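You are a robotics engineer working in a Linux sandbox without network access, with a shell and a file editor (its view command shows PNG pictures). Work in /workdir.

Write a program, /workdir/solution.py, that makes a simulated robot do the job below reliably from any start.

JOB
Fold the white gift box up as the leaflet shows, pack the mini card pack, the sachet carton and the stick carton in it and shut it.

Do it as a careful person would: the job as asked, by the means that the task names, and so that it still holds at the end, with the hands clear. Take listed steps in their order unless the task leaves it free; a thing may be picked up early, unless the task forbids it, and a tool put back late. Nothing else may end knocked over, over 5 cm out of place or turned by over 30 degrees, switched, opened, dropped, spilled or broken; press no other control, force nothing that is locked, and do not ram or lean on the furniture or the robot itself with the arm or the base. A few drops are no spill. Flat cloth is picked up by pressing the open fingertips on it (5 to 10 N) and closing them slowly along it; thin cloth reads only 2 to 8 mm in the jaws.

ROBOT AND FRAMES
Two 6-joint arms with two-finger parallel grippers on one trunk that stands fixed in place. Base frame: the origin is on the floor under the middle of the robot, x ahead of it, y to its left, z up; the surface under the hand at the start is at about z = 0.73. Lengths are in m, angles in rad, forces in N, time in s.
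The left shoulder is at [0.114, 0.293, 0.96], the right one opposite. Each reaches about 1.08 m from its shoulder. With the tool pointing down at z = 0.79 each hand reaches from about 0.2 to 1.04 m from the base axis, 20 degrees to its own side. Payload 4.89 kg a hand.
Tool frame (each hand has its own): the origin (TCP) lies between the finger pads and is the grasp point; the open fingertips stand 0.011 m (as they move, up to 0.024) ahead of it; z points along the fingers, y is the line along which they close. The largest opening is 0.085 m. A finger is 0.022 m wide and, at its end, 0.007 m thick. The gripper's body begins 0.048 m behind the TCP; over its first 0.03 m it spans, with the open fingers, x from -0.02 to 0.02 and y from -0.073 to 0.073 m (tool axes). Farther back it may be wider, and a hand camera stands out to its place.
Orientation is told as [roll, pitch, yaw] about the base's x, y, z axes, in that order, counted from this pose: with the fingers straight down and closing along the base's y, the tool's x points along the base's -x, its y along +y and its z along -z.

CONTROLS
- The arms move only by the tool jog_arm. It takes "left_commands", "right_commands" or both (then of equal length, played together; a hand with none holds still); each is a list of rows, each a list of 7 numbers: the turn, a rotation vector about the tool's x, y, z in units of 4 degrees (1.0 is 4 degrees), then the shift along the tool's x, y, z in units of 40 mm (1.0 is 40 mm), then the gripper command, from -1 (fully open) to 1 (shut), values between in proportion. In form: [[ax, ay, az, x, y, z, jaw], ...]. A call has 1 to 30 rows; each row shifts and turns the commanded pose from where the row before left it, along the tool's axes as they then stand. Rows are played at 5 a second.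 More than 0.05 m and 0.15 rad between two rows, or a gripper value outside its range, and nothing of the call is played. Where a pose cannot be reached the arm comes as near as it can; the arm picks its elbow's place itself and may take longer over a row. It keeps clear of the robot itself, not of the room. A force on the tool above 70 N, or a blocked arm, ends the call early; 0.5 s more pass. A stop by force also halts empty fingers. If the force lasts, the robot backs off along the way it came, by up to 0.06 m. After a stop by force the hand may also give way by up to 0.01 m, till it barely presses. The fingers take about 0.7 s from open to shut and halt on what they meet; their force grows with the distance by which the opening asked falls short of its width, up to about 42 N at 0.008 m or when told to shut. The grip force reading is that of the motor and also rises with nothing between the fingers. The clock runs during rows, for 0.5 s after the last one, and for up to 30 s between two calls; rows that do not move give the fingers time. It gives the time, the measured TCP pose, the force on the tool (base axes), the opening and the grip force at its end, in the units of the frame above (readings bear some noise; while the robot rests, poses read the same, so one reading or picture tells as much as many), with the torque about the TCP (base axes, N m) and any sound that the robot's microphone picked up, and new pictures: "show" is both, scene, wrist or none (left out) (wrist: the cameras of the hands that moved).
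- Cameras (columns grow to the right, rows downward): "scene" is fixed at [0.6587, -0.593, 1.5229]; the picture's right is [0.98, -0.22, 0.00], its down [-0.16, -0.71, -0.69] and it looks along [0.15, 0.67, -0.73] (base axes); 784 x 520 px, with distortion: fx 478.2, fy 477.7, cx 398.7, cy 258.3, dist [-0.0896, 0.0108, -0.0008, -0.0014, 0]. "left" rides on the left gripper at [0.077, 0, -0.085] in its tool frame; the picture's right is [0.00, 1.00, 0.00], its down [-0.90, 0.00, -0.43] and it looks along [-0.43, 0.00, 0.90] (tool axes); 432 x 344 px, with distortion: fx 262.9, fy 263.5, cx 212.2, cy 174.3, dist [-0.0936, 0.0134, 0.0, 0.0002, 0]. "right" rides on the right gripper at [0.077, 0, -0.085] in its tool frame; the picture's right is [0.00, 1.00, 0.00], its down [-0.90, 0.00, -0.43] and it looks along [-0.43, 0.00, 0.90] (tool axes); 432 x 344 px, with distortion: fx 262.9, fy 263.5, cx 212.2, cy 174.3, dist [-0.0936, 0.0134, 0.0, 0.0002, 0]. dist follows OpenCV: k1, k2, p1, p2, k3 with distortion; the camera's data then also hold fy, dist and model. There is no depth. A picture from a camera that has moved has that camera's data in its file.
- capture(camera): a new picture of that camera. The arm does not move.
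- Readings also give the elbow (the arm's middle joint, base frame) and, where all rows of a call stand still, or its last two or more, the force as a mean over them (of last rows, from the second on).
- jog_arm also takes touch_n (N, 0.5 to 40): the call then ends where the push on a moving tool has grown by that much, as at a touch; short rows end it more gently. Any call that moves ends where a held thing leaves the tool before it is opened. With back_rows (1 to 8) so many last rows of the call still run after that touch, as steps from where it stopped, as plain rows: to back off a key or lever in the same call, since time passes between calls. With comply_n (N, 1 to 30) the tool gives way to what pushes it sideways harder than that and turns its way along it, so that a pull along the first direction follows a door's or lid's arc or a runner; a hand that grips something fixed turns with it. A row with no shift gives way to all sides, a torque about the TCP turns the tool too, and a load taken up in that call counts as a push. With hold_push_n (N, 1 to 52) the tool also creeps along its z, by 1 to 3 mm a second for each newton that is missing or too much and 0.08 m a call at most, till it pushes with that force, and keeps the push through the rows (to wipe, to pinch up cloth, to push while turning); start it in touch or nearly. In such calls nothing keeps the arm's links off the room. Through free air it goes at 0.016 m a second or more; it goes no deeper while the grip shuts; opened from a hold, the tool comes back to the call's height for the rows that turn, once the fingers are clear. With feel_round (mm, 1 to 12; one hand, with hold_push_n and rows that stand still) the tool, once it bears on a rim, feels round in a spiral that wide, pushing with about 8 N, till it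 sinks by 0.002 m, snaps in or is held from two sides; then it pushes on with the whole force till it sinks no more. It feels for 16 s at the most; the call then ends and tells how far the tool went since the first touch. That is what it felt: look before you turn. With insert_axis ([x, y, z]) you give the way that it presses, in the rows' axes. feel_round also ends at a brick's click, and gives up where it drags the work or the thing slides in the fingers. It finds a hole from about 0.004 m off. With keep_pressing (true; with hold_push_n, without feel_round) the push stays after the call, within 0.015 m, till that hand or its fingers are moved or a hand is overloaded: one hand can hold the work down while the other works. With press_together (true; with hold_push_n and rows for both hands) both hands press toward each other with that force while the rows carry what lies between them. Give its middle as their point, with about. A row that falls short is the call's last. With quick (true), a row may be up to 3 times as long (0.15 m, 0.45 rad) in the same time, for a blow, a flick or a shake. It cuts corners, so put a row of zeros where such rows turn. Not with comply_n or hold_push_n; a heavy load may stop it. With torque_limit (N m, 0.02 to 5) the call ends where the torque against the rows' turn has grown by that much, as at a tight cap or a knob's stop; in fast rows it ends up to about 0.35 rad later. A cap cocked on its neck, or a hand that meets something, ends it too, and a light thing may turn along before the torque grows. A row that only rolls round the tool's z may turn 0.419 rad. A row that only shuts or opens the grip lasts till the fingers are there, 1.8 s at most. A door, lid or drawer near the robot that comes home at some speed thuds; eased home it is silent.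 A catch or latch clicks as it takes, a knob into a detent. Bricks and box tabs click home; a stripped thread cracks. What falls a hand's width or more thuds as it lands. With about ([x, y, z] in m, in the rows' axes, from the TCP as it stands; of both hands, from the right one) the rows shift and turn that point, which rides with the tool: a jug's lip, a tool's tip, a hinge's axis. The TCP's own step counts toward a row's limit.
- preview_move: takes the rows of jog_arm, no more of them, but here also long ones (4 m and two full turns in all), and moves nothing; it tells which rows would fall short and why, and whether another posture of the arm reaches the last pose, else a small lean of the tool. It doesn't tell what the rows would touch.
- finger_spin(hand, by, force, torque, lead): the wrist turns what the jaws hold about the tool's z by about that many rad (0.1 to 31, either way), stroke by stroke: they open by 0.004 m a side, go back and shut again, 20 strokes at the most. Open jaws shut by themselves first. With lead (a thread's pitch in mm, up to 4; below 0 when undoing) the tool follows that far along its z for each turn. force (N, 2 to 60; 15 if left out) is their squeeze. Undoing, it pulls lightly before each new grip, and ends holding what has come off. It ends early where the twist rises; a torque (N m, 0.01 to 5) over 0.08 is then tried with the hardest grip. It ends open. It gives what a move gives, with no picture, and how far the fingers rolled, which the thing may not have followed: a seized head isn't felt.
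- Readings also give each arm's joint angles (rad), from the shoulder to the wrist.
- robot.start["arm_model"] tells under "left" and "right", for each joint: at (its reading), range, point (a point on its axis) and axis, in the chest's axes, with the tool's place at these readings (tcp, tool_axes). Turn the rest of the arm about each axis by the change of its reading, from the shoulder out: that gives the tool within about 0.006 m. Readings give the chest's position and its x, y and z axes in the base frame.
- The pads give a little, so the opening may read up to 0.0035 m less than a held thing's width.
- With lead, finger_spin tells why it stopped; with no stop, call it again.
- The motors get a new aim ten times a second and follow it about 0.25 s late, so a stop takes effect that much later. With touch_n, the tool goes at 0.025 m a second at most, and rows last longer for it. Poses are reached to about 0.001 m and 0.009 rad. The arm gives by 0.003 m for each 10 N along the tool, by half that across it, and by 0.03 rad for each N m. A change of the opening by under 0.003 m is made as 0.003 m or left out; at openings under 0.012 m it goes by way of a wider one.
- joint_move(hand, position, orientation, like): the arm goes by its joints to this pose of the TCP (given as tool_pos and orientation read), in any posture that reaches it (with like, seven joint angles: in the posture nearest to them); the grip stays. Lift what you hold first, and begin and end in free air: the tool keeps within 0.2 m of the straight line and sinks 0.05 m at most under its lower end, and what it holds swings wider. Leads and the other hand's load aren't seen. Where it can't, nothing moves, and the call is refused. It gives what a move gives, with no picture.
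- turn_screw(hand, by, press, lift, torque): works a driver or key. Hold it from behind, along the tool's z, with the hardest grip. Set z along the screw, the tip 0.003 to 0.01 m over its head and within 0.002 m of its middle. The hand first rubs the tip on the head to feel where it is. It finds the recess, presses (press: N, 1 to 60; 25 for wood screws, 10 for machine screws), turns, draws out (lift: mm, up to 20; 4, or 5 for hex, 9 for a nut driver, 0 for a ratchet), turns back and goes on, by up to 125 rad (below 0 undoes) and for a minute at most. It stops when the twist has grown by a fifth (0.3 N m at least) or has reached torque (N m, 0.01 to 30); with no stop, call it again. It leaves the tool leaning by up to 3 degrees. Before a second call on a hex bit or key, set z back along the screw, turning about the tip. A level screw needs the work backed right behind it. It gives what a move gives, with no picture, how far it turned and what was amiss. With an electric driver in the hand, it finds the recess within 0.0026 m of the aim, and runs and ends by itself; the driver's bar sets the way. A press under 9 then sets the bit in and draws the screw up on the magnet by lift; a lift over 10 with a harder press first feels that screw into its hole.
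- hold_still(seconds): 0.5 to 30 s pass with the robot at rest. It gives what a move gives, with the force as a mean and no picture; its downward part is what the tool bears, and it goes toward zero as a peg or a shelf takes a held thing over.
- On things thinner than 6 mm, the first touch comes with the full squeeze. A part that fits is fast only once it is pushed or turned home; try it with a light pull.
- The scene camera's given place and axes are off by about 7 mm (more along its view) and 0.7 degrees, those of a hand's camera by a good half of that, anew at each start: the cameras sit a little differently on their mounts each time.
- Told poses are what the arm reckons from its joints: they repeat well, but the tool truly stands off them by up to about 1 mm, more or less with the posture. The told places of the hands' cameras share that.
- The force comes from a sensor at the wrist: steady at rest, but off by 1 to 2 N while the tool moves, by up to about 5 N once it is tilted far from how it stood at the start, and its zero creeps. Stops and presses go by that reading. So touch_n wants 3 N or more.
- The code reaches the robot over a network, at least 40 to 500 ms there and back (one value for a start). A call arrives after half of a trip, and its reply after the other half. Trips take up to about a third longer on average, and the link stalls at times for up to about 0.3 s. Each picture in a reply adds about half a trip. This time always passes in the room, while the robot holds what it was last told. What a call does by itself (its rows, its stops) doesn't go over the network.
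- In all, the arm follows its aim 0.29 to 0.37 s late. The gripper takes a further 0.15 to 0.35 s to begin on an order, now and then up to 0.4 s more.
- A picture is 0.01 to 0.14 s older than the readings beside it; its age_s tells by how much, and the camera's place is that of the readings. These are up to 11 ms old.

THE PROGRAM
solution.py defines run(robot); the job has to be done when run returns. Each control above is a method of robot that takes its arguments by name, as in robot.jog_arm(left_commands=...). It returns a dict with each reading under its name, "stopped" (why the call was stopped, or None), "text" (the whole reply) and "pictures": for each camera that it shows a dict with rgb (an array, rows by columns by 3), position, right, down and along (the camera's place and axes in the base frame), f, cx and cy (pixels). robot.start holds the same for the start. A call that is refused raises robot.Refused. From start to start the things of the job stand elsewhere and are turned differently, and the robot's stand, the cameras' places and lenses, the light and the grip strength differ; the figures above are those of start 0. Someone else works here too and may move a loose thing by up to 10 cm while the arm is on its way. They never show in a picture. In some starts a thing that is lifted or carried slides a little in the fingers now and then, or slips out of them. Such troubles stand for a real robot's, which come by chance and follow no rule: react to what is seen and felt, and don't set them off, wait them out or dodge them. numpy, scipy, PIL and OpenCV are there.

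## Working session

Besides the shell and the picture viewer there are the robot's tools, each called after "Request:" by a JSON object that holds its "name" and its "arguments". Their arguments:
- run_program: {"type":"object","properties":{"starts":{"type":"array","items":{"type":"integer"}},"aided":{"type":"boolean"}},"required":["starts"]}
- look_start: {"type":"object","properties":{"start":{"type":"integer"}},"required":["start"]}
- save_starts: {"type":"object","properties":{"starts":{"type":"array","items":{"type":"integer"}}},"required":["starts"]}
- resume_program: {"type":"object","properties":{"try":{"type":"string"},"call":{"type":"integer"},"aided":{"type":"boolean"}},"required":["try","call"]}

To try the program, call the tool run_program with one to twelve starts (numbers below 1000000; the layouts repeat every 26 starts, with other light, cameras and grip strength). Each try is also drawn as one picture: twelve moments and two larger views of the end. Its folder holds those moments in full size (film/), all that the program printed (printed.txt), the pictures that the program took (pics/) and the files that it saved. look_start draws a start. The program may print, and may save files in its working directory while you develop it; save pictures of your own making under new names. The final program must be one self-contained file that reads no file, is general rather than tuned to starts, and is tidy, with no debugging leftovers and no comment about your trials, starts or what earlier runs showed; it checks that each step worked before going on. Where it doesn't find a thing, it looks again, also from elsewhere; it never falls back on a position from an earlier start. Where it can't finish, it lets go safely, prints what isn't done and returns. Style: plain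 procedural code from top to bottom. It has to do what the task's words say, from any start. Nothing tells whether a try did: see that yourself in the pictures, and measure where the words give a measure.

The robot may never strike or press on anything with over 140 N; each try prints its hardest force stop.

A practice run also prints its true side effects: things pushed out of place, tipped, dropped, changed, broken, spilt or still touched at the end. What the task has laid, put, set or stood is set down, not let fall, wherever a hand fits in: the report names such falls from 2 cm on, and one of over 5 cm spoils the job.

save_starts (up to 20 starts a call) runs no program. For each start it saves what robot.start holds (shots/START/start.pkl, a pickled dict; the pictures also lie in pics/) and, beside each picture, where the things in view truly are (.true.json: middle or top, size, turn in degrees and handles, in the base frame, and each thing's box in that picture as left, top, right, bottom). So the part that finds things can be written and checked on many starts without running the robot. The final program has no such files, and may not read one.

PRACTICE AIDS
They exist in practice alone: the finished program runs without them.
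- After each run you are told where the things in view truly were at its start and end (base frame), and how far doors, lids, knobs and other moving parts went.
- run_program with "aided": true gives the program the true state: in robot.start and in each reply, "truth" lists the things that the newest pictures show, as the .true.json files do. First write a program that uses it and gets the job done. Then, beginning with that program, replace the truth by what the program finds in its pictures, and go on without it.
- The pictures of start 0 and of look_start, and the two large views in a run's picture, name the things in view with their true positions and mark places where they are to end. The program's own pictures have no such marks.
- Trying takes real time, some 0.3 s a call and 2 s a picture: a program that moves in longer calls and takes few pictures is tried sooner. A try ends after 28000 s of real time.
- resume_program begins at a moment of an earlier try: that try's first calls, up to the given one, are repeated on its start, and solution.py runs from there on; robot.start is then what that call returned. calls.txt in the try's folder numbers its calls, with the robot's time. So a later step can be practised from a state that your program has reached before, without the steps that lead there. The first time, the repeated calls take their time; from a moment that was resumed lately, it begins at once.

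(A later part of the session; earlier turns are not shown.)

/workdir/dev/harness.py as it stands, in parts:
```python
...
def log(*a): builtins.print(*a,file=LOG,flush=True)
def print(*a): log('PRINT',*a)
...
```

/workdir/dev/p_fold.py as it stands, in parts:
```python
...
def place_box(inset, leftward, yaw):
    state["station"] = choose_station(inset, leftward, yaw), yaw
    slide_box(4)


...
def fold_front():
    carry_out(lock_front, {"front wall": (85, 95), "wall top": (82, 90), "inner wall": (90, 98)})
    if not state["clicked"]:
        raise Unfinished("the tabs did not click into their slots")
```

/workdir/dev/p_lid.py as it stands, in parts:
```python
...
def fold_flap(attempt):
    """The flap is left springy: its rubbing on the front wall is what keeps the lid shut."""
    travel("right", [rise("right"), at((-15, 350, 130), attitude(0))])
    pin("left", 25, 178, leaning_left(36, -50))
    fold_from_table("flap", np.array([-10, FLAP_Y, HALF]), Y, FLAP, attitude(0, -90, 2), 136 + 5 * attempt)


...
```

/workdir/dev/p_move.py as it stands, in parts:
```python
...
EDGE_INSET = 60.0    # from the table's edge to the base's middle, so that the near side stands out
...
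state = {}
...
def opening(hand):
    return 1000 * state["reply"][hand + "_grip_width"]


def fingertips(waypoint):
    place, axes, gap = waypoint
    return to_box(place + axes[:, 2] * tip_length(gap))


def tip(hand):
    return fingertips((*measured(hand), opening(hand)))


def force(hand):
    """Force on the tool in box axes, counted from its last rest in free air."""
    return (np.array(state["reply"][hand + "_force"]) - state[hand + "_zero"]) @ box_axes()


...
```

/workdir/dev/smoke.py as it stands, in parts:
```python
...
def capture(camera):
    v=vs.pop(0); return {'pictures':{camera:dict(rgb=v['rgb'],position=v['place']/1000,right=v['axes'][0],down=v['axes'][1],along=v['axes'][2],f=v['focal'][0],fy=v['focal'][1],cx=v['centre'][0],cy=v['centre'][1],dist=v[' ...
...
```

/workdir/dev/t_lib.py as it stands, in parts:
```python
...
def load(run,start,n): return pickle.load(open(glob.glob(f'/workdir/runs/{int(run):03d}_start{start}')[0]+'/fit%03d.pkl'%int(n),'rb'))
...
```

Request:
{"name": "run_program", "arguments": {"starts": [79,54,55,56,61,72,74,77], "aided": true}}

```text
start 79: the program ran to its end; ended at 906 s after 299 calls; force stops 0; side effects: none; picture: runs/070_start79/film.png
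truly, at the start (base frame, m): white gift box middle [0.554, -0.578, 0.731], turned 133.0 degrees; mini card pack middle [0.801, -0.339, 0.742], turned 2.0 degrees; white gift box inside top [0.553, -0.579, 0.733], turned 133.0 degrees; sachet carton middle [0.798, -0.259, 0.742], turned 1.0 degrees; stick carton middle [0.803, -0.406, 0.742], turned 3.0 degrees; white gift box right back ear middle [0.386, -0.556, 0.731], turned to 0.0 degrees (shut 90.0, open 0.0); white gift box right lid wing middle [0.312, -0.641, 0.731], turned to 0.0 degrees (shut 90.0, open 0.0); white gift box back wall middle [0.473, -0.654, 0.731], turned to -0.0 degrees (shut 90.0, open 0.0); white gift box right side middle [0.464, -0.483, 0.731], turned to 0.0 degrees (shut 90.0, open 0.0); white gift box lid middle [0.397, -0.726, 0.731], turned to 0.0 degrees (shut 90.0, open 0.0); white gift box lid flap middle [0.323, -0.795, 0.731], turned to 0.0 degrees (shut 90.0, open 0.0); white gift box left back ear middle [0.565, -0.746, 0.731], turned to 0.0 degrees (shut 90.0, open 0.0); white gift box right front ear middle [0.543, -0.409, 0.731], turned to -0.0 degrees (shut 90.0, open 0.0); white gift box left lid wing middle [0.476, -0.815, 0.731], turned to 0.0 degrees (shut 90.0, open 0.0); white gift box front wall middle [0.635, -0.502, 0.731], turned to -0.0 degrees (shut 90.0, open 0.0); white gift box left side middle [0.644, -0.673, 0.731], turned to 0.0 degrees (shut 90.0, open 0.0)
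truly, at the end (base frame, m): mini card pack middle [0.628, -0.484, 0.741], turned -45.0 degrees; stick carton middle [0.555, -0.493, 0.741], turned -45.0 degrees; white gift box lid middle [0.588, -0.459, 0.788], turned to 93.5 degrees (shut 90.0, open 0.0); white gift box wall top middle [0.648, -0.399, 0.79], turned to 88.5 degrees (shut 90.0, open 0.0); white gift box left side middle [0.664, -0.526, 0.761], turned to 89.6 degrees (shut 90.0, open 0.0); white gift box lid flap middle [0.643, -0.404, 0.761], turned to 86.4 degrees (shut 90.0, open 0.0); white gift box inner wall middle [0.646, -0.401, 0.761], turned to 90.7 degrees (shut 90.0, open 0.0); white gift box back wall middle [0.534, -0.512, 0.761], turned to 87.9 degrees (shut 90.0, open 0.0); white gift box front wall middle [0.651, -0.396, 0.761], turned to 89.5 degrees (shut 90.0, open 0.0); white gift box right lid wing middle [0.523, -0.389, 0.765], turned to 95.4 degrees (shut 90.0, open 0.0); white gift box right front ear middle [0.598, -0.347, 0.761], turned to 89.6 degrees (shut 90.0, open 0.0); white gift box right side middle [0.521, -0.382, 0.761], turned to 89.7 degrees (shut 90.0, open 0.0); gift tray middle [0.8, -0.327, 0.736], turned 2.0 degrees; box leaflet middle [0.754, -0.831, 0.863], turned -126.0 degrees
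truly, parts that move: white gift box right back ear turns from 90 (shut) to 0 (open) degrees: 0 at the start, -32.4 to 157.4 on the way, 89.7 at the end; white gift box right lid wing turns from 90 (shut) to 0 (open) degrees: 0 at the start, 0 to 161.5 on the way, 95.4 at the end; white gift box back wall turns from 90 (shut) to 0 (open) degrees: -0 at the start, -0.3 to 90.4 on the way, 87.9 at the end; white gift box right side turns from 90 (shut) to 0 (open) degrees: 0 at the start, 0 to 148.1 on the way, 89.7 at the end; white gift box lid turns from 90 (shut) to 0 (open) degrees: 0 at the start, -0.6 to 93.7 on the way, 93.5 at the end; white gift box lid flap turns from 90 (shut) to 0 (open) degrees: 0 at the start, 0 to 133.6 on the way, 86.4 at the end; white gift box left back ear turns from 90 (shut) to 0 (open) degrees: 0 at the start, -27.9 to 154.1 on the way, 89.5 at the end; white gift box right front ear turns from 90 (shut) to 0 (open) degrees: -0 at the start, -32.5 to 154.4 on the way, 89.6 at the end

start 54: the program ran to its end; ended at 878 s after 306 calls; force stops 0; side effects: none; picture: runs/070_start54/film.png
truly, at the start (base frame, m): white gift box middle [0.661, -0.377, 0.731], turned 136.0 degrees; mini card pack middle [0.944, -0.113, 0.742], turned 99.0 degrees; white gift box inside top [0.66, -0.378, 0.733], turned 136.0 degrees; sachet carton middle [0.865, -0.126, 0.742], turned 98.0 degrees; stick carton middle [1.01, -0.102, 0.742], turned 100.0 degrees; white gift box right back ear middle [0.493, -0.364, 0.731], turned to 0.0 degrees (shut 90.0, open 0.0); white gift box right side middle [0.567, -0.286, 0.731], turned to 0.0 degrees (shut 90.0, open 0.0); white gift box back wall middle [0.585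, -0.457, 0.731], turned to -0.0 degrees (shut 90.0, open 0.0); white gift box right lid wing middle [0.423, -0.453, 0.731], turned to 0.0 degrees (shut 90.0, open 0.0); white gift box lid middle [0.512, -0.533, 0.731], turned to 0.0 degrees (shut 90.0, open 0.0); white gift box right front ear middle [0.641, -0.209, 0.731], turned to -0.0 degrees (shut 90.0, open 0.0); white gift box front wall middle [0.738, -0.297, 0.731], turned to -0.0 degrees (shut 90.0, open 0.0); white gift box left back ear middle [0.681, -0.545, 0.731], turned to 0.0 degrees (shut 90.0, open 0.0); white gift box wall top middle [0.76, -0.273, 0.731], turned to -0.0 degrees (shut 90.0, open 0.0); white gift box left side middle [0.756, -0.467, 0.731], turned to 0.0 degrees (shut 90.0, open 0.0); white gift box left lid wing middle [0.596, -0.618, 0.731], turned to 0.0 degrees (shut 90.0, open 0.0)
truly, at the end (base frame, m): white gift box middle [0.655, -0.321, 0.731], turned 134.0 degrees; mini card pack middle [0.689, -0.35, 0.741], turned -45.0 degrees; sachet carton middle [0.628, -0.286, 0.741], turned -46.0 degrees; stick carton middle [0.617, -0.361, 0.741], turned -46.0 degrees; white gift box lid middle [0.65, -0.326, 0.79], turned to 92.0 degrees (shut 90.0, open 0.0); white gift box wall top middle [0.712, -0.266, 0.789], turned to 91.9 degrees (shut 90.0, open 0.0); white gift box left side middle [0.727, -0.394, 0.761], turned to 89.5 degrees (shut 90.0, open 0.0); white gift box lid flap middle [0.706, -0.272, 0.765], turned to 87.8 degrees (shut 90.0, open 0.0); white gift box left front ear middle [0.762, -0.318, 0.761], turned to 89.6 degrees (shut 90.0, open 0.0); white gift box inner wall middle [0.709, -0.269, 0.761], turned to 87.4 degrees (shut 90.0, open 0.0); white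 gift box back wall middle [0.596, -0.379, 0.761], turned to 87.9 degrees (shut 90.0, open 0.0); white gift box front wall middle [0.714, -0.264, 0.761], turned to 89.5 degrees (shut 90.0, open 0.0); white gift box right lid wing middle [0.586, -0.255, 0.767], turned to 94.5 degrees (shut 90.0, open 0.0); white gift box right front ear middle [0.661, -0.214, 0.761], turned to 89.6 degrees (shut 90.0, open 0.0); white gift box right side middle [0.584, -0.248, 0.761], turned to 89.4 degrees (shut 90.0, open 0.0); gift tray middle [0.932, -0.115, 0.736], turned 99.0 degrees
truly, parts that move: white gift box right back ear turns from 90 (shut) to 0 (open) degrees: 0 at the start, -34.6 to 158.7 on the way, 90.4 at the end; white gift box right side turns from 90 (shut) to 0 (open) degrees: 0 at the start, 0 to 148.6 on the way, 89.4 at the end; white gift box back wall turns from 90 (shut) to 0 (open) degrees: -0 at the start, -0.3 to 90.4 on the way, 87.9 at the end; white gift box right lid wing turns from 90 (shut) to 0 (open) degrees: 0 at the start, 0 to 160.1 on the way, 94.5 at the end; white gift box lid turns from 90 (shut) to 0 (open) degrees: 0 at the start, -0.5 to 92 on the way, 92 at the end; white gift box right front ear turns from 90 (shut) to 0 (open) degrees: -0 at the start, -34.7 to 153.2 on the way, 89.6 at the end; white gift box front wall turns from 90 (shut) to 0 (open) degrees: -0 at the start, -0 to 90.4 on the way, 89.5 at the end; white gift box left back ear turns from 90 (shut) to 0 (open) degrees: 0 at the start, -34.9 to 152.5 on the way, 89.5 at the end

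start 55: the program ran to its end; ended at 815 s after 295 calls; force stops 0; side effects: none; picture: runs/070_start55/film.png
truly, at the start (base frame, m): white gift box middle [0.695, -0.421, 0.731], turned 134.0 degrees; mini card pack middle [0.89, -0.117, 0.742], turned 130.0 degrees; white gift box inside top [0.694, -0.422, 0.733], turned 134.0 degrees; sachet carton middle [0.829, -0.168, 0.742], turned 129.0 degrees; stick carton middle [0.941, -0.074, 0.742], turned 131.0 degrees; white gift box lid middle [0.538, -0.57, 0.731], turned to 0.0 degrees (shut 90.0, open 0.0); white gift box right lid wing middle [0.453, -0.486, 0.731], turned to 0.0 degrees (shut 90.0, open 0.0); white gift box back wall middle [0.615, -0.497, 0.731], turned to -0.0 degrees (shut 90.0, open 0.0); white gift box right back ear middle [0.527, -0.4, 0.731], turned to 0.0 degrees (shut 90.0, open 0.0); white gift box lid flap middle [0.465, -0.639, 0.731], turned to 0.0 degrees (shut 90.0, open 0.0); white gift box left lid wing middle [0.618, -0.659, 0.731], turned to 0.0 degrees (shut 90.0, open 0.0); white gift box right side middle [0.605, -0.326, 0.731], turned to 0.0 degrees (shut 90.0, open 0.0); white gift box left back ear middle [0.707, -0.59, 0.731], turned to 0.0 degrees (shut 90.0, open 0.0); white gift box left side middle [0.785, -0.515, 0.731], turned to 0.0 degrees (shut 90.0, open 0.0); white gift box right front ear middle [0.683, -0.252, 0.731], turned to -0.0 degrees (shut 90.0, open 0.0); white gift box front wall middle [0.775, -0.344, 0.731], turned to -0.0 degrees (shut 90.0, open 0.0)
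truly, at the end (base frame, m): white gift box middle [0.655, -0.321, 0.731], turned 135.0 degrees; mini card pack middle [0.692, -0.349, 0.741], turned 135.0 degrees; white gift box inside top [0.654, -0.322, 0.733], turned 135.0 degrees; sachet carton middle [0.629, -0.286, 0.741], turned 135.0 degrees; stick carton middle [0.617, -0.357, 0.741], turned 134.0 degrees; white gift box lid middle [0.65, -0.326, 0.788], turned to 92.8 degrees (shut 90.0, open 0.0); white gift box wall top middle [0.711, -0.265, 0.79], turned to 88.9 degrees (shut 90.0, open 0.0); white gift box left lid wing middle [0.719, -0.391, 0.766], turned to 94.8 degrees (shut 90.0, open 0.0); white gift box left side middle [0.727, -0.393, 0.761], turned to 89.5 degrees (shut 90.0, open 0.0); white gift box lid flap middle [0.705, -0.271, 0.763], turned to 87.0 degrees (shut 90.0, open 0.0); white gift box left front ear middle [0.762, -0.317, 0.761], turned to 89.6 degrees (shut 90.0, open 0.0); white gift box inner wall middle [0.708, -0.268, 0.761], turned to 90.4 degrees (shut 90.0, open 0.0); white gift box front wall middle [0.713, -0.263, 0.761], turned to 89.5 degrees (shut 90.0, open 0.0); white gift box back wall middle [0.596, -0.379, 0.761], turned to 87.9 degrees (shut 90.0, open 0.0); white gift box right lid wing middle [0.585, -0.256, 0.766], turned to 94.9 degrees (shut 90.0, open 0.0); white gift box right front ear middle [0.66, -0.214, 0.761], turned to 89.6 degrees (shut 90.0, open 0.0)
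truly, parts that move: white gift box lid turns from 90 (shut) to 0 (open) degrees: 0 at the start, -0.5 to 93 on the way, 92.8 at the end; white gift box right lid wing turns from 90 (shut) to 0 (open) degrees: 0 at the start, 0 to 160.9 on the way, 94.9 at the end; white gift box back wall turns from 90 (shut) to 0 (open) degrees: -0 at the start, -0.4 to 90.4 on the way, 87.9 at the end; white gift box right back ear turns from 90 (shut) to 0 (open) degrees: 0 at the start, -43.2 to 158.9 on the way, 90.3 at the end; white gift box lid flap turns from 90 (shut) to 0 (open) degrees: 0 at the start, 0 to 133.2 on the way, 87 at the end; white gift box left lid wing turns from 90 (shut) to 0 (open) degrees: 0 at the start, 0 to 160.7 on the way, 94.8 at the end; white gift box right side turns from 90 (shut) to 0 (open) degrees: 0 at the start, 0 to 150.7 on the way, 89.6 at the end; white gift box left back ear turns from 90 (shut) to 0 (open) degrees: 0 at the start, -28.6 to 155 on the way, 89.5 at the end

start 56: the program ran to its end; ended at 838 s after 309 calls; force stops 0; side effects: none; picture: runs/070_start56/film.png
truly, at the start (base frame, m): white gift box middle [0.686, -0.357, 0.731], turned 148.0 degrees; mini card pack middle [0.95, -0.117, 0.742], turned -86.0 degrees; white gift box inside top [0.685, -0.358, 0.733], turned 148.0 degrees; sachet carton middle [1.03, -0.112, 0.742], turned -87.0 degrees; stick carton middle [0.883, -0.121, 0.742], turned -85.0 degrees; white gift box right lid wing middle [0.468, -0.481, 0.731], turned to 0.0 degrees (shut 90.0, open 0.0); white gift box right back ear middle [0.518, -0.38, 0.731], turned to 0.0 degrees (shut 90.0, open 0.0); white gift box lid middle [0.572, -0.541, 0.731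], turned to 0.0 degrees (shut 90.0, open 0.0); white gift box back wall middle [0.627, -0.451, 0.731], turned to -0.0 degrees (shut 90.0, open 0.0); white gift box lid flap middle [0.519, -0.627, 0.731], turned to 0.0 degrees (shut 90.0, open 0.0); white gift box right side middle [0.574, -0.288, 0.731], turned to 0.0 degrees (shut 90.0, open 0.0); white gift box left lid wing middle [0.672, -0.607, 0.731], turned to 0.0 degrees (shut 90.0, open 0.0); white gift box right front ear middle [0.631, -0.197, 0.731], turned to -0.0 degrees (shut 90.0, open 0.0); white gift box left back ear middle [0.74, -0.517, 0.731], turned to 0.0 degrees (shut 90.0, open 0.0)
truly, at the end (base frame, m): white gift box middle [0.66, -0.316, 0.731], turned 135.0 degrees; mini card pack middle [0.692, -0.341, 0.741], turned 135.0 degrees; sachet carton middle [0.632, -0.281, 0.741], turned 135.0 degrees; white gift box lid middle [0.655, -0.321, 0.787], turned to 94.0 degrees (shut 90.0, open 0.0); white gift box wall top middle [0.716, -0.261, 0.79], turned to 89.5 degrees (shut 90.0, open 0.0); white gift box left side middle [0.732, -0.388, 0.761], turned to 89.7 degrees (shut 90.0, open 0.0); white gift box left front ear middle [0.767, -0.312, 0.761], turned to 89.6 degrees (shut 90.0, open 0.0); white gift box back wall middle [0.602, -0.375, 0.761], turned to 88.0 degrees (shut 90.0, open 0.0); white gift box lid flap middle [0.71, -0.267, 0.76], turned to 85.9 degrees (shut 90.0, open 0.0); white gift box inner wall middle [0.713, -0.263, 0.761], turned to 89.8 degrees (shut 90.0, open 0.0); white gift box front wall middle [0.718, -0.258, 0.761], turned to 89.5 degrees (shut 90.0, open 0.0); white gift box right front ear middle [0.665, -0.21, 0.761], turned to 89.6 degrees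 (shut 90.0, open 0.0); white gift box right lid wing middle [0.59, -0.252, 0.764], turned to 94.9 degrees (shut 90.0, open 0.0); white gift box right side middle [0.588, -0.244, 0.761], turned to 89.7 degrees (shut 90.0, open 0.0); gift tray middle [0.962, -0.116, 0.736], turned -86.0 degrees; box leaflet middle [0.92, -0.658, 0.863], turned -131.0 degrees
truly, parts that move: white gift box right lid wing turns from 90 (shut) to 0 (open) degrees: 0 at the start, 0 to 161.9 on the way, 94.9 at the end; white gift box right back ear turns from 90 (shut) to 0 (open) degrees: 0 at the start, -41.5 to 158 on the way, 89.5 at the end; white gift box lid turns from 90 (shut) to 0 (open) degrees: 0 at the start, -0.4 to 94 on the way, 94 at the end; white gift box back wall turns from 90 (shut) to 0 (open) degrees: -0 at the start, -0.3 to 90.5 on the way, 88 at the end; white gift box lid flap turns from 90 (shut) to 0 (open) degrees: 0 at the start, 0 to 134.5 on the way, 85.9 at the end; white gift box right side turns from 90 (shut) to 0 (open) degrees: 0 at the start, 0 to 150.3 on the way, 89.7 at the end; white gift box left lid wing turns from 90 (shut) to 0 (open) degrees: 0 at the start, 0 to 162 on the way, 94.9 at the end; white gift box right front ear turns from 90 (shut) to 0 (open) degrees: -0 at the start, -41.5 to 152.2 on the way, 89.6 at the end

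start 61: the program ran to its end; ended at 839 s after 307 calls; force stops 0; side effects: none; picture: runs/070_start61/film.png
truly, at the start (base frame, m): white gift box middle [0.656, -0.39, 0.731], turned 139.0 degrees; mini card pack middle [0.929, -0.084, 0.742], turned 153.0 degrees; white gift box inside top [0.655, -0.392, 0.733], turned 139.0 degrees; sachet carton middle [0.893, -0.155, 0.742], turned 152.0 degrees; stick carton middle [0.96, -0.024, 0.742], turned 154.0 degrees; white gift box lid middle [0.513, -0.553, 0.731], turned to 0.0 degrees (shut 90.0, open 0.0); white gift box back wall middle [0.583, -0.474, 0.731], turned to -0.0 degrees (shut 90.0, open 0.0); white gift box right lid wing middle [0.421, -0.477, 0.731], turned to 0.0 degrees (shut 90.0, open 0.0); white gift box right back ear middle [0.487, -0.386, 0.731], turned to 0.0 degrees (shut 90.0, open 0.0); white gift box lid flap middle [0.447, -0.629, 0.731], turned to 0.0 degrees (shut 90.0, open 0.0); white gift box left lid wing middle [0.601, -0.635, 0.731], turned to 0.0 degrees (shut 90.0, open 0.0); white gift box left back ear middle [0.683, -0.557, 0.731], turned to 0.0 degrees (shut 90.0, open 0.0); white gift box right side middle [0.557, -0.305, 0.731], turned to 0.0 degrees (shut 90.0, open 0.0); white gift box left side middle [0.754, -0.476, 0.731], turned to 0.0 degrees (shut 90.0, open 0.0); white gift box right front ear middle [0.628, -0.224, 0.731], turned to -0.0 degrees (shut 90.0, open 0.0); white gift box front wall middle [0.729, -0.307, 0.731], turned to -0.0 degrees (shut 90.0, open 0.0)
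truly, at the end (base frame, m): mini card pack middle [0.691, -0.349, 0.741], turned 135.0 degrees; stick carton middle [0.617, -0.359, 0.741], turned 135.0 degrees; white gift box lid middle [0.65, -0.325, 0.791], turned to 91.1 degrees (shut 90.0, open 0.0); white gift box wall top middle [0.711, -0.265, 0.79], turned to 90.2 degrees (shut 90.0, open 0.0); white gift box left lid wing middle [0.72, -0.39, 0.769], turned to 94.3 degrees (shut 90.0, open 0.0); white gift box left side middle [0.727, -0.393, 0.761], turned to 89.7 degrees (shut 90.0, open 0.0); white gift box lid flap middle [0.705, -0.271, 0.768], turned to 88.6 degrees (shut 90.0, open 0.0); white gift box inner wall middle [0.709, -0.268, 0.761], turned to 89.1 degrees (shut 90.0, open 0.0); white gift box back wall middle [0.597, -0.378, 0.761], turned to 87.8 degrees (shut 90.0, open 0.0); white gift box front wall middle [0.714, -0.263, 0.761], turned to 89.5 degrees (shut 90.0, open 0.0); white gift box right lid wing middle [0.587, -0.255, 0.769], turned to 95.6 degrees (shut 90.0, open 0.0); white gift box right front ear middle [0.66, -0.214, 0.761], turned to 89.6 degrees (shut 90.0, open 0.0); white gift box right side middle [0.584, -0.248, 0.761], turned to 89.4 degrees (shut 90.0, open 0.0); gift tray middle [0.924, -0.094, 0.736], turned 153.0 degrees; box leaflet middle [0.938, -0.66, 0.863], turned -133.0 degrees
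truly, parts that move: white gift box lid turns from 90 (shut) to 0 (open) degrees: 0 at the start, -0.5 to 91.1 on the way, 91.1 at the end; white gift box back wall turns from 90 (shut) to 0 (open) degrees: -0 at the start, -0.4 to 90.4 on the way, 87.8 at the end; white gift box right lid wing turns from 90 (shut) to 0 (open) degrees: 0 at the start, 0 to 162.2 on the way, 95.6 at the end; white gift box right back ear turns from 90 (shut) to 0 (open) degrees: 0 at the start, -39.4 to 159 on the way, 90 at the end; white gift box lid flap turns from 90 (shut) to 0 (open) degrees: 0 at the start, 0 to 134 on the way, 88.6 at the end; white gift box left lid wing turns from 90 (shut) to 0 (open) degrees: 0 at the start, 0 to 159.9 on the way, 94.3 at the end; white gift box left back ear turns from 90 (shut) to 0 (open) degrees: 0 at the start, -29.6 to 152.5 on the way, 89.5 at the end; white gift box right side turns from 90 (shut) to 0 (open) degrees: 0 at the start, 0 to 149.8 on the way, 89.4 at the end

start 72: the program ran to its end; ended at 880 s after 329 calls; force stops 1, the hardest at 70 N; side effects: none; picture: runs/070_start72/film.png
truly, at the start (base frame, m): white gift box middle [0.515, -0.587, 0.731], turned 153.0 degrees; mini card pack middle [0.755, -0.301, 0.742], turned 55.0 degrees; white gift box inside top [0.514, -0.588, 0.733], turned 153.0 degrees; sachet carton middle [0.689, -0.255, 0.742], turned 54.0 degrees; stick carton middle [0.81, -0.339, 0.742], turned 56.0 degrees; white gift box right side middle [0.399, -0.527, 0.731], turned to 0.0 degrees (shut 90.0, open 0.0); white gift box right back ear middle [0.35, -0.622, 0.731], turned to 0.0 degrees (shut 90.0, open 0.0); white gift box right front ear middle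 [0.449, -0.431, 0.731], turned to -0.0 degrees (shut 90.0, open 0.0); white gift box back wall middle [0.464, -0.685, 0.731], turned to -0.0 degrees (shut 90.0, open 0.0); white gift box right lid wing middle [0.308, -0.727, 0.731], turned to 0.0 degrees (shut 90.0, open 0.0); white gift box front wall middle [0.566, -0.488, 0.731], turned to -0.0 degrees (shut 90.0, open 0.0); white gift box wall top middle [0.581, -0.46, 0.731], turned to -0.0 degrees (shut 90.0, open 0.0); white gift box inner wall middle [0.596, -0.431, 0.731], turned to -0.0 degrees (shut 90.0, open 0.0); white gift box lid middle [0.415, -0.779, 0.731], turned to 0.0 degrees (shut 90.0, open 0.0); white gift box left side middle [0.631, -0.647, 0.731], turned to 0.0 degrees (shut 90.0, open 0.0); gift tray middle [0.745, -0.294, 0.736], turned 55.0 degrees
truly, at the end (base frame, m): white gift box middle [0.564, -0.412, 0.731], turned 135.0 degrees; mini card pack middle [0.597, -0.44, 0.741], turned -44.0 degrees; sachet carton middle [0.535, -0.379, 0.741], turned -44.0 degrees; stick carton middle [0.524, -0.449, 0.741], turned -45.0 degrees; white gift box lid middle [0.559, -0.417, 0.788], turned to 93.0 degrees (shut 90.0, open 0.0); white gift box wall top middle [0.619, -0.356, 0.789], turned to 90.6 degrees (shut 90.0, open 0.0); white gift box left side middle [0.636, -0.483, 0.761], turned to 89.7 degrees (shut 90.0, open 0.0); white gift box lid flap middle [0.613, -0.362, 0.762], turned to 86.8 degrees (shut 90.0, open 0.0); white gift box inner wall middle [0.616, -0.359, 0.761], turned to 88.7 degrees (shut 90.0, open 0.0); white gift box back wall middle [0.506, -0.471, 0.761], turned to 87.9 degrees (shut 90.0, open 0.0); white gift box front wall middle [0.621, -0.353, 0.761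], turned to 89.5 degrees (shut 90.0, open 0.0); white gift box right lid wing middle [0.493, -0.348, 0.766], turned to 94.9 degrees (shut 90.0, open 0.0); white gift box right side middle [0.491, -0.34, 0.761], turned to 89.6 degrees (shut 90.0, open 0.0); gift tray middle [0.745, -0.294, 0.736], turned 55.0 degrees; box leaflet middle [0.754, -0.821, 0.863], turned -130.0 degrees
truly, parts that move: white gift box right side turns from 90 (shut) to 0 (open) degrees: 0 at the start, 0 to 147.3 on the way, 89.6 at the end; white gift box right back ear turns from 90 (shut) to 0 (open) degrees: 0 at the start, -29.1 to 158.9 on the way, 89.6 at the end; white gift box right front ear turns from 90 (shut) to 0 (open) degrees: -0 at the start, -29.1 to 154.8 on the way, 89.6 at the end; white gift box back wall turns from 90 (shut) to 0 (open) degrees: -0 at the start, -0.4 to 90.4 on the way, 87.9 at the end; white gift box right lid wing turns from 90 (shut) to 0 (open) degrees: 0 at the start, 0 to 161.1 on the way, 94.9 at the end; white gift box front wall turns from 90 (shut) to 0 (open) degrees: -0 at the start, -0 to 90.5 on the way, 89.5 at the end; white gift box wall top turns from 90 (shut) to 0 (open) degrees: -0 at the start, -0 to 96 on the way, 90.6 at the end; white gift box inner wall turns from 90 (shut) to 0 (open) degrees: -0 at the start, -0 to 108.8 on the way, 88.7 at the end

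start 74: the program ran to its end; ended at 809 s after 311 calls; force stops 0; side effects: none; picture: runs/070_start74/film.png
truly, at the start (base frame, m): white gift box middle [0.756, -0.331, 0.731], turned 134.0 degrees; mini card pack middle [0.932, -0.037, 0.742], turned -39.0 degrees; white gift box inside top [0.755, -0.332, 0.733], turned 134.0 degrees; sachet carton middle [0.983, 0.025, 0.742], turned -40.0 degrees; stick carton middle [0.89, -0.088, 0.742], turned -38.0 degrees; white gift box lid middle [0.601, -0.481, 0.731], turned to 0.0 degrees (shut 90.0, open 0.0); white gift box right lid wing middle [0.515, -0.398, 0.731], turned to 0.0 degrees (shut 90.0, open 0.0); white gift box lid flap middle [0.528, -0.551, 0.731], turned to 0.0 degrees (shut 90.0, open 0.0); white gift box back wall middle [0.677, -0.408, 0.731], turned to -0.0 degrees (shut 90.0, open 0.0); white gift box right back ear middle [0.588, -0.312, 0.731], turned to 0.0 degrees (shut 90.0, open 0.0); white gift box left lid wing middle [0.681, -0.569, 0.731], turned to 0.0 degrees (shut 90.0, open 0.0); white gift box left back ear middle [0.77, -0.5, 0.731], turned to 0.0 degrees (shut 90.0, open 0.0); white gift box right side middle [0.666, -0.237, 0.731], turned to 0.0 degrees (shut 90.0, open 0.0); white gift box left side middle [0.847, -0.425, 0.731], turned to 0.0 degrees (shut 90.0, open 0.0); white gift box front wall middle [0.836, -0.254, 0.731], turned to -0.0 degrees (shut 90.0, open 0.0); white gift box right front ear middle [0.743, -0.162, 0.731], turned to -0.0 degrees (shut 90.0, open 0.0)
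truly, at the end (base frame, m): white gift box middle [0.657, -0.318, 0.731], turned 135.0 degrees; mini card pack middle [0.692, -0.345, 0.741], turned -45.0 degrees; sachet carton middle [0.631, -0.285, 0.741], turned -44.0 degrees; stick carton middle [0.621, -0.357, 0.741], turned -44.0 degrees; white gift box lid middle [0.652, -0.323, 0.788], turned to 93.2 degrees (shut 90.0, open 0.0); white gift box wall top middle [0.712, -0.262, 0.789], turned to 91.5 degrees (shut 90.0, open 0.0); white gift box left lid wing middle [0.722, -0.387, 0.766], turned to 94.0 degrees (shut 90.0, open 0.0); white gift box left side middle [0.729, -0.389, 0.761], turned to 89.6 degrees (shut 90.0, open 0.0); white gift box lid flap middle [0.706, -0.268, 0.762], turned to 86.7 degrees (shut 90.0, open 0.0); white gift box left front ear middle [0.763, -0.312, 0.761], turned to 89.6 degrees (shut 90.0, open 0.0); white gift box back wall middle [0.599, -0.377, 0.761], turned to 87.9 degrees (shut 90.0, open 0.0); white gift box inner wall middle [0.709, -0.264, 0.761], turned to 87.8 degrees (shut 90.0, open 0.0); white gift box front wall middle [0.714, -0.259, 0.761], turned to 89.5 degrees (shut 90.0, open 0.0); white gift box right front ear middle [0.66, -0.211, 0.761], turned to 89.6 degrees (shut 90.0, open 0.0); white gift box right lid wing middle [0.586, -0.254, 0.766], turned to 94.8 degrees (shut 90.0, open 0.0); white gift box right back ear middle [0.55, -0.323, 0.761], turned to 89.8 degrees (shut 90.0, open 0.0)
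truly, parts that move: white gift box lid turns from 90 (shut) to 0 (open) degrees: 0 at the start, -0.5 to 93.2 on the way, 93.2 at the end; white gift box right lid wing turns from 90 (shut) to 0 (open) degrees: 0 at the start, 0 to 161.1 on the way, 94.8 at the end; white gift box lid flap turns from 90 (shut) to 0 (open) degrees: 0 at the start, 0 to 132.8 on the way, 86.7 at the end; white gift box back wall turns from 90 (shut) to 0 (open) degrees: -0 at the start, -0.2 to 90.4 on the way, 87.9 at the end; white gift box right back ear turns from 90 (shut) to 0 (open) degrees: 0 at the start, -46.1 to 157.3 on the way, 89.8 at the end; white gift box left lid wing turns from 90 (shut) to 0 (open) degrees: 0 at the start, 0 to 159.8 on the way, 94 at the end; white gift box left back ear turns from 90 (shut) to 0 (open) degrees: 0 at the start, -28.9 to 153.5 on the way, 89.5 at the end; white gift box right side turns from 90 (shut) to 0 (open) degrees: 0 at the start, 0 to 151.5 on the way, 89.7 at the end

start 77: the program ran to its end; ended at 816 s after 297 calls; force stops 0; side effects: none; picture: runs/070_start77/film.png
truly, at the start (base frame, m): white gift box middle [0.771, -0.003, 0.731], turned -176.0 degrees; mini card pack middle [0.832, 0.352, 0.742], turned 89.0 degrees; white gift box inside top [0.771, -0.005, 0.733], turned -176.0 degrees; sachet carton middle [0.752, 0.354, 0.742], turned 88.0 degrees; stick carton middle [0.899, 0.35, 0.742], turned 90.0 degrees; white gift box right back ear middle [0.647, -0.119, 0.731], turned to 0.0 degrees (shut 90.0, open 0.0); white gift box right side middle [0.64, -0.012, 0.731], turned to 0.0 degrees (shut 90.0, open 0.0); white gift box right lid wing middle [0.665, -0.23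, 0.731], turned to 0.0 degrees (shut 90.0, open 0.0); white gift box back wall middle [0.778, -0.114, 0.731], turned to -0.0 degrees (shut 90.0, open 0.0); gift tray middle [0.82, 0.352, 0.736], turned 89.0 degrees; white gift box right front ear middle [0.634, 0.096, 0.731], turned to -0.0 degrees (shut 90.0, open 0.0); white gift box lid middle [0.784, -0.219, 0.731], turned to 0.0 degrees (shut 90.0, open 0.0); white gift box inner wall middle [0.76, 0.171, 0.731], turned to -0.0 degrees (shut 90.0, open 0.0); white gift box front wall middle [0.764, 0.107, 0.731], turned to -0.0 degrees (shut 90.0, open 0.0); white gift box lid flap middle [0.791, -0.32, 0.731], turned to 0.0 degrees (shut 90.0, open 0.0); white gift box wall top middle [0.762, 0.139, 0.731], turned to -0.0 degrees (shut 90.0, open 0.0)
truly, at the end (base frame, m): white gift box middle [0.691, -0.032, 0.731], turned -179.0 degrees; mini card pack middle [0.738, -0.026, 0.741], turned -179.0 degrees; white gift box inside top [0.691, -0.033, 0.733], turned -179.0 degrees; sachet carton middle [0.65, -0.028, 0.741], turned -179.0 degrees; stick carton middle [0.692, -0.085, 0.741], turned -179.0 degrees; white gift box lid middle [0.691, -0.039, 0.79], turned to 91.8 degrees (shut 90.0, open 0.0); white gift box wall top middle [0.69, 0.047, 0.79], turned to 89.3 degrees (shut 90.0, open 0.0); white gift box left lid wing middle [0.786, -0.034, 0.768], turned to 94.8 degrees (shut 90.0, open 0.0); white gift box left side middle [0.793, -0.03, 0.761], turned to 89.4 degrees (shut 90.0, open 0.0); white gift box lid flap middle [0.69, 0.038, 0.766], turned to 88.0 degrees (shut 90.0, open 0.0); white gift box left back ear middle [0.764, -0.109, 0.761], turned to 89.5 degrees (shut 90.0, open 0.0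); white gift box inner wall middle [0.69, 0.043, 0.761], turned to 89.9 degrees (shut 90.0, open 0.0); white gift box front wall middle [0.69, 0.05, 0.761], turned to 89.5 degrees (shut 90.0, open 0.0); white gift box back wall middle [0.692, -0.114, 0.761], turned to 87.8 degrees (shut 90.0, open 0.0); white gift box right lid wing middle [0.596, -0.037, 0.768], turned to 94.5 degrees (shut 90.0, open 0.0); white gift box right back ear middle [0.619, -0.111, 0.761], turned to 89.5 degrees (shut 90.0, open 0.0)
truly, parts that move: white gift box right back ear turns from 90 (shut) to 0 (open) degrees: 0 at the start, -43.5 to 156.7 on the way, 89.5 at the end; white gift box right side turns from 90 (shut) to 0 (open) degrees: 0 at the start, 0 to 150.8 on the way, 89.4 at the end; white gift box right lid wing turns from 90 (shut) to 0 (open) degrees: 0 at the start, 0 to 160.3 on the way, 94.5 at the end; white gift box back wall turns from 90 (shut) to 0 (open) degrees: -0 at the start, -0.1 to 90.4 on the way, 87.8 at the end; white gift box right front ear turns from 90 (shut) to 0 (open) degrees: -0 at the start, -43.5 to 157.1 on the way, 89.6 at the end; white gift box lid turns from 90 (shut) to 0 (open) degrees: 0 at the start, -0.5 to 92.1 on the way, 91.8 at the end; white gift box inner wall turns from 90 (shut) to 0 (open) degrees: -0 at the start, -0 to 108.9 on the way, 89.9 at the end; white gift box front wall turns from 90 (shut) to 0 (open) degrees: -0 at the start, -0 to 90.4 on the way, 89.5 at the end
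```

```bash
cd /workdir; dev/last 8 "PRINT|AMISS|MISS|FAIL|DONE|stop" 130 | grep -v "changed by as"; echo; sed 's/  */ /g' runs/070_start72/log.txt | grep -n -B8 -A10 -E "70 N|PRINT" | cut -c1-170 | head -60; grep -n -i "70\b.*N\|force" runs/070_start72/calls.txt | head
```

```text
#### runs/070_start54
DONE t877 07:13:07
#### runs/070_start55
DONE t815 07:12:39
#### runs/070_start56
DONE t838 07:12:51
#### runs/070_start61
DONE t839 07:13:23
#### runs/070_start72
 stop r [-11 355 -0] F [1 -0 2] row 3  passed its limit 
 AMISS ['flap']
DONE t880 07:13:42
#### runs/070_start74
DONE t809 07:12:51
#### runs/070_start77
DONE t816 07:12:38
#### runs/070_start79
DONE t906 07:13:40
```

```bash
cd /workdir; sed 's/  */ /g' runs/070_start72/log.txt | sed -n '/== fold_lid_panels/,/== lift_lid/p' | cut -c1-200; python - <<'E'
import pickle
t,st=pickle.load(open('/workdir/runs/070_start72/fold_front.pkl','rb')); print(t,{k:v for k,v in st.items() if k in('inward','edge','left end','station')})
E
awk '$2>395 && $2<470' runs/070_start72/calls.txt | cut -c1-100 | head -50
```

```text
== fold_lid_panels t401 07:10:10 cpu15
 station [60.0, -122.77]
 fit12 t417 moved [2. 0.8] 0.0 sh0.85 err [ 2.6 -0.2] 0.1 iw:94/89
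 stop r [-11. 355. -0.] F [ 1. -0. 2.] stopped in row 3 (right hand): the force on the tool passed its limit 
 fit13 t469 moved [ 0.9 -7.8] 0.6 sh0.84 err [2.3 0.1] 0.1 fl:-0/0
 AMISS ['flap']
 fit14 t519 moved [ 0.5 -0.1] 0.4 sh0.90 err [ 2.7 -0.2] 0.4 fl:80/81
 fit15 t575 moved [0.9 0.7] -0.5 sh0.86 err [ 3. -0.7] 0.3 iw:94/89 fwg:94/95
 fit16 t616 moved [-1.6 0.4] 0.1 sh0.89 err [ 1.6 -0.6] 0.2 nw:95/95
== lift_lid t618 07:11:42 cpu17
400.6 {'inward': np.float64(-44.86788650435449), 'station': (array([ 435.45284579, -452.11982347,  730.        ]), np.float64(151.1321134956455)), 'edge': np.float64(567.579810022385), 'left end': np.float64(543.7675499259003)}
132 398.7 s jog_arm
133 398.8 s capture
134 400.6 s hold_still
135 404.9 s jog_arm
136 407.2 s jog_arm
137 410.2 s jog_arm
138 412.3 s jog_arm
139 416.6 s jog_arm
140 416.8 s capture
141 419.6 s jog_arm
142 426.6 s jog_arm
143 428.2 s jog_arm
144 429.7 s jog_arm
145 432.5 s jog_arm
146 433.8 s jog_arm
147 435.5 s jog_arm
148 436.6 s jog_arm
149 440.8 s jog_arm
150 441.9 s jog_arm
151 447.1 s jog_arm
152 453.7 s hold_still
153 455.7 s jog_arm
154 457.4 s jog_arm
155 458.9 s jog_arm
156 460.7 s jog_arm
157 466.4 s jog_arm
158 468.9 s jog_arm
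159 469.0 s capture
```

```bash
cd /workdir; cat > dev/extra.py <<'E'
_m2=move
def move(hand,waypoints,*a,**k):
    ok=_m2(hand,waypoints,*a,**k); r=state['reply']
    if hand=='right' and sys._getframe(1).f_code.co_name=='prise_up':
        log('  pr',len(waypoints),fingertips(waypoints[0]).round(1),'->',tip(hand).round(1),'F',force(hand).round(),'T',np.round(r['right_torque'],1),'w%.1f'%opening(hand),'L',force('left').round(),'q',np.degrees(r['right_joint angles']).round())
        if not ok: log(r['text'][:600])
    return ok
def probe():
    place_box(EDGE_INSET, 112, state["inward"] + 180)
    fold_flap(0)
E
dev/mk probe 70 fold_front s=72 v=1
```

```text
resume 070_start72 ['134', '400.6', 's', 'hold_still']
```

Request:
{"name": "resume_program", "arguments": {"try": "070_start72", "call": 134, "aided": true}}

```text
start 72: the program ran to its end; ended at 457 s after 22 calls; force stops 0; side effects: gift box lid is still touched; picture: runs/071_start72/film.png
truly, at the start (base frame, m): white gift box middle [0.515, -0.587, 0.731], turned 153.0 degrees; mini card pack middle [0.755, -0.301, 0.742], turned 55.0 degrees; white gift box inside top [0.514, -0.588, 0.733], turned 153.0 degrees; sachet carton middle [0.689, -0.255, 0.742], turned 54.0 degrees; stick carton middle [0.81, -0.339, 0.742], turned 56.0 degrees; white gift box right side middle [0.399, -0.527, 0.731], turned to 0.0 degrees (shut 90.0, open 0.0); white gift box right back ear middle [0.35, -0.622, 0.731], turned to 0.0 degrees (shut 90.0, open 0.0); white gift box right front ear middle [0.449, -0.431, 0.731], turned to -0.0 degrees (shut 90.0, open 0.0); white gift box back wall middle [0.464, -0.685, 0.731], turned to -0.0 degrees (shut 90.0, open 0.0); white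 gift box right lid wing middle [0.308, -0.727, 0.731], turned to 0.0 degrees (shut 90.0, open 0.0); white gift box front wall middle [0.566, -0.488, 0.731], turned to -0.0 degrees (shut 90.0, open 0.0); white gift box wall top middle [0.581, -0.46, 0.731], turned to -0.0 degrees (shut 90.0, open 0.0); white gift box inner wall middle [0.596, -0.431, 0.731], turned to -0.0 degrees (shut 90.0, open 0.0); white gift box lid middle [0.415, -0.779, 0.731], turned to 0.0 degrees (shut 90.0, open 0.0); white gift box left side middle [0.631, -0.647, 0.731], turned to 0.0 degrees (shut 90.0, open 0.0); gift tray middle [0.745, -0.294, 0.736], turned 55.0 degrees
truly, at the end (base frame, m): white gift box middle [0.53, -0.356, 0.732], turned 136.0 degrees; mini card pack middle [0.755, -0.301, 0.742], turned 55.0 degrees; white gift box inside top [0.529, -0.357, 0.733], turned 136.0 degrees; sachet carton middle [0.689, -0.255, 0.742], turned 54.0 degrees; stick carton middle [0.81, -0.339, 0.742], turned 56.0 degrees; white gift box lid flap middle [0.323, -0.569, 0.756], turned to 78.2 degrees (shut 90.0, open 0.0); white gift box lid middle [0.379, -0.511, 0.731], turned to 0.1 degrees (shut 90.0, open 0.0); white gift box back wall middle [0.453, -0.435, 0.731], turned to -0.1 degrees (shut 90.0, open 0.0); white gift box right back ear middle [0.424, -0.361, 0.761], turned to 92.0 degrees (shut 90.0, open 0.0); white gift box right lid wing middle [0.291, -0.43, 0.731], turned to 0.2 degrees (shut 90.0, open 0.0); white gift box left back ear middle [0.527, -0.463, 0.761], turned to 88.4 degrees (shut 90.0, open 0.0); white gift box left lid wing middle [0.463, -0.596, 0.732], turned to 0.1 degrees (shut 90.0, open 0.0); white gift box right side middle [0.457, -0.285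, 0.761], turned to 89.4 degrees (shut 90.0, open 0.0); white gift box left side middle [0.603, -0.426, 0.761], turned to 89.6 degrees (shut 90.0, open 0.0); white gift box inner wall middle [0.582, -0.302, 0.761], turned to 88.7 degrees (shut 90.0, open 0.0); white gift box wall top middle [0.585, -0.299, 0.79], turned to 90.6 degrees (shut 90.0, open 0.0)
truly, parts that move: white gift box right side turns from 90 (shut) to 0 (open) degrees: 0 at the start, 0 to 147.3 on the way, 89.4 at the end; white gift box right back ear turns from 90 (shut) to 0 (open) degrees: 0 at the start, -29.1 to 158.9 on the way, 92 at the end; white gift box right front ear turns from 90 (shut) to 0 (open) degrees: -0 at the start, -29.1 to 154.8 on the way, 89.6 at the end; white gift box back wall turns from 90 (shut) to 0 (open) degrees: -0 at the start, -0.1 to 0.2 on the way, -0.1 at the end; white gift box right lid wing turns from 90 (shut) to 0 (open) degrees: 0 at the start, 0 to 0.2 on the way, 0.2 at the end; white gift box front wall turns from 90 (shut) to 0 (open) degrees: -0 at the start, -0 to 90.5 on the way, 89.5 at the end; white gift box wall top turns from 90 (shut) to 0 (open) degrees: -0 at the start, -0 to 96 on the way, 90.6 at the end; white gift box inner wall turns from 90 (shut) to 0 (open) degrees: -0 at the start, -0 to 108.8 on the way, 88.7 at the end
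```

```bash
cd /workdir; dev/last 1 . 420
```

```text
#### runs/071_start72
== probe t401 07:17:40 cpu0
 station [60.0, -122.77]
pinched r t407 [-102 20 38] e [-0 0.2 0.1] F [-0 0 -0] w2.8 
 fit1 t416 moved [3.5 0.9] 0.4 sh0.83 err [2.7 -0.4] 0.2 iw:94/89
pin l t430 [25 179 8] e [0 0 0] F [8 -3 22] w0.0 
 pr 1 [-10 355.5 -2.5] -> [-10.8 355.7 -0.2] F [1 -1 8] T [0.1 0 -0] w0.0 L [8 -3 21] q [-66 11 0 156 169 92 -22]
 pr 1 [-10 345.5 -2.5] -> [-11.1 347.9 -0.3] F [-1 5 7] T [0.1 0 0] w0.0 L [8 -3 21] q [-64 12 0 156 169 92 -20]
edge r t435 [-11 348 -0] e [-1 2.3 2.2] F [-1 5 7] w0.0 
 pr 1 [-10 344 -2.5] -> [-11.1 347.4 -0.2] F [1 9 7] T [-0 0.1 0] w0.0 L [7 -3 21] q [-63 12 0 156 169 92 -19]
edge r t436 [-11 347 -0] e [-0.9 3.1 2.3] F [1 9 7] w0.0 
 pr 17 [-10 343.7 0.6] -> [-11.9 332.4 33.6] F [-2 12 5] T [-0.2 0.1 -0] w0.0 L [6 -4 21] q [-60 2 0 154 157 93 -16]
prised r t440 [-12 332 34] e [-1.7 4.2 2.8] F [-2 12 5] w0.0 fl:44 nbe:92 fbe:88 ns:90 fs:90 iw:89 nfe:90
 pr 2 [-10 358.7 30.8] -> [-10.6 359.3 3.5] F [0 -0 0] T [0 -0 0] w0.0 L [5 -1 22] q [-67 10 0 156 167 92 -22]
folded r t454 [-11 273 28] e [-1 0.9 -0.1] F [0 2 2] w0.0 fl:134 nbe:92 fbe:88 ns:89 fs:90 iw:89 nfe:90
DONE t457 07:18:06
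```

```bash
cd /workdir; cat > dev/extra.py <<'E'
def probe():
    r=state['reply']; log(r['text'][:1500]); state['left_gap']=state['right_gap']=0
    for c in('scene','right','left'):
        p=state['robot'].capture(camera=c)['pictures'][c]['rgb']; cv2.imwrite(f'p_{c}.png',p[:,:,::-1])
E
dev/mk probe 70 fold_front s=72 v=1; ls runs/070_start72/film
```

```text
resume 070_start72 ['134', '400.6', 's', 'hold_still']
00_0s.png
01_35s.png
02_74s.png
03_105s.png
04_157s.png
05_234s.png
06_330s.png
07_466s.png
08_645s.png
09_694s.png
10_772s.png
11_880s.png
```

Request:
{"name": "resume_program", "arguments": {"try": "070_start72", "call": 146, "aided": true}}

```text
start 72: the program ran to its end; ended at 436 s after 4 calls; force stops 1, the hardest at 70 N; side effects: gift box lid is still touched; picture: runs/072_start72/film.png
truly, at the start (base frame, m): white gift box middle [0.515, -0.587, 0.731], turned 153.0 degrees; mini card pack middle [0.755, -0.301, 0.742], turned 55.0 degrees; white gift box inside top [0.514, -0.588, 0.733], turned 153.0 degrees; sachet carton middle [0.689, -0.255, 0.742], turned 54.0 degrees; stick carton middle [0.81, -0.339, 0.742], turned 56.0 degrees; white gift box right side middle [0.399, -0.527, 0.731], turned to 0.0 degrees (shut 90.0, open 0.0); white gift box right back ear middle [0.35, -0.622, 0.731], turned to 0.0 degrees (shut 90.0, open 0.0); white gift box right front ear middle [0.449, -0.431, 0.731], turned to -0.0 degrees (shut 90.0, open 0.0); white gift box back wall middle [0.464, -0.685, 0.731], turned to -0.0 degrees (shut 90.0, open 0.0); white gift box right lid wing middle [0.308, -0.727, 0.731], turned to 0.0 degrees (shut 90.0, open 0.0); white gift box front wall middle [0.566, -0.488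, 0.731], turned to -0.0 degrees (shut 90.0, open 0.0); white gift box wall top middle [0.581, -0.46, 0.731], turned to -0.0 degrees (shut 90.0, open 0.0); white gift box inner wall middle [0.596, -0.431, 0.731], turned to -0.0 degrees (shut 90.0, open 0.0); white gift box lid middle [0.415, -0.779, 0.731], turned to 0.0 degrees (shut 90.0, open 0.0); white gift box left side middle [0.631, -0.647, 0.731], turned to 0.0 degrees (shut 90.0, open 0.0); gift tray middle [0.745, -0.294, 0.736], turned 55.0 degrees
truly, at the end (base frame, m): white gift box middle [0.532, -0.358, 0.732], turned 135.0 degrees; mini card pack middle [0.755, -0.301, 0.742], turned 55.0 degrees; white gift box inside top [0.53, -0.359, 0.733], turned 135.0 degrees; sachet carton middle [0.689, -0.255, 0.742], turned 54.0 degrees; stick carton middle [0.81, -0.339, 0.742], turned 56.0 degrees; white gift box lid flap middle [0.308, -0.582, 0.732], turned to 0.0 degrees (shut 90.0, open 0.0); white gift box lid middle [0.379, -0.511, 0.731], turned to 0.0 degrees (shut 90.0, open 0.0); white gift box back wall middle [0.453, -0.436, 0.731], turned to -0.0 degrees (shut 90.0, open 0.0); white gift box right back ear middle [0.426, -0.361, 0.761], turned to 92.0 degrees (shut 90.0, open 0.0); white gift box right lid wing middle [0.292, -0.429, 0.732], turned to 0.2 degrees (shut 90.0, open 0.0); white gift box left back ear middle [0.527, -0.465, 0.761], turned to 88.4 degrees (shut 90.0, open 0.0); white gift box left lid wing middle [0.461, -0.598, 0.732], turned to 0.1 degrees (shut 90.0, open 0.0); white gift box right side middle [0.46, -0.286, 0.761], turned to 89.5 degrees (shut 90.0, open 0.0); white gift box left side middle [0.604, -0.43, 0.761], turned to 89.7 degrees (shut 90.0, open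 0.0); white gift box wall top middle [0.587, -0.302, 0.789], turned to 90.6 degrees (shut 90.0, open 0.0); white gift box front wall middle [0.589, -0.3, 0.761], turned to 89.5 degrees (shut 90.0, open 0.0)
truly, parts that move: white gift box right side turns from 90 (shut) to 0 (open) degrees: 0 at the start, 0 to 89.5 on the way, 89.5 at the end; white gift box right back ear turns from 90 (shut) to 0 (open) degrees: 0 at the start, 0 to 92.2 on the way, 92 at the end; white gift box right front ear turns from 90 (shut) to 0 (open) degrees: -0 at the start, -0 to -0 on the way, -0 at the end; white gift box back wall turns from 90 (shut) to 0 (open) degrees: -0 at the start, -0.4 to 0.1 on the way, -0 at the end; white gift box right lid wing turns from 90 (shut) to 0 (open) degrees: 0 at the start, 0 to 0.2 on the way, 0.2 at the end; white gift box front wall turns from 90 (shut) to 0 (open) degrees: -0 at the start, -0 to 89.5 on the way, 89.5 at the end; white gift box wall top turns from 90 (shut) to 0 (open) degrees: -0 at the start, -0 to 90.6 on the way, 90.6 at the end; white gift box inner wall turns from 90 (shut) to 0 (open) degrees: -0 at the start, -0 to 88.7 on the way, 88.7 at the end
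```

```bash
cd /workdir; dev/last 1 . 300 | head -30
```

```text
#### runs/072_start72
== probe t434 07:19:25 cpu0
time: 433.8
left_tool_pos: [0.3874, -0.4501, 0.7583]
left_orientation: [0.0, 0.639, 1.48]
left_force: [1.4, -0.1, 1.9]
left_torque: [0.07, 0.13, -0.14]
left_grip_width: 0.0
left_grip_force: 34.7
left_joint angles: [0.965, 1.148, 0.0, 1.054, 2.721, 1.178, 2.55]
left_elbow: [0.2749, 0.097, 1.1342]
right_tool_pos: [0.2867, -0.6147, 0.754]
right_orientation: [-0.035, 0.0, -0.782]
right_force: [-0.3, 0.5, 2.4]
right_torque: [0.07, -0.02, -0.01]
right_grip_width: 0.0
right_grip_force: 32.4
right_joint angles: [-1.145, 0.192, 0.0, 2.728, 2.934, 1.604, -0.363]
right_elbow: [0.1, -0.4911, 1.3769]
right joints allow a turn about the tool's z of: [3.316, -2.618]
chest position: [-0.0002, -0.0001, 0.96]
chest axes: [[1.0, 0.0, 0.0], [0.0, 1.0, 0.0001], [0.0, -0.0001, 1.0]]
stops so far: 1, the hardest at 70 N
stopped in row 3  passed its limit at 70 N (the readings are from after the stop); the commanded pose is now the measured one
DONE t435 07:19:27
```

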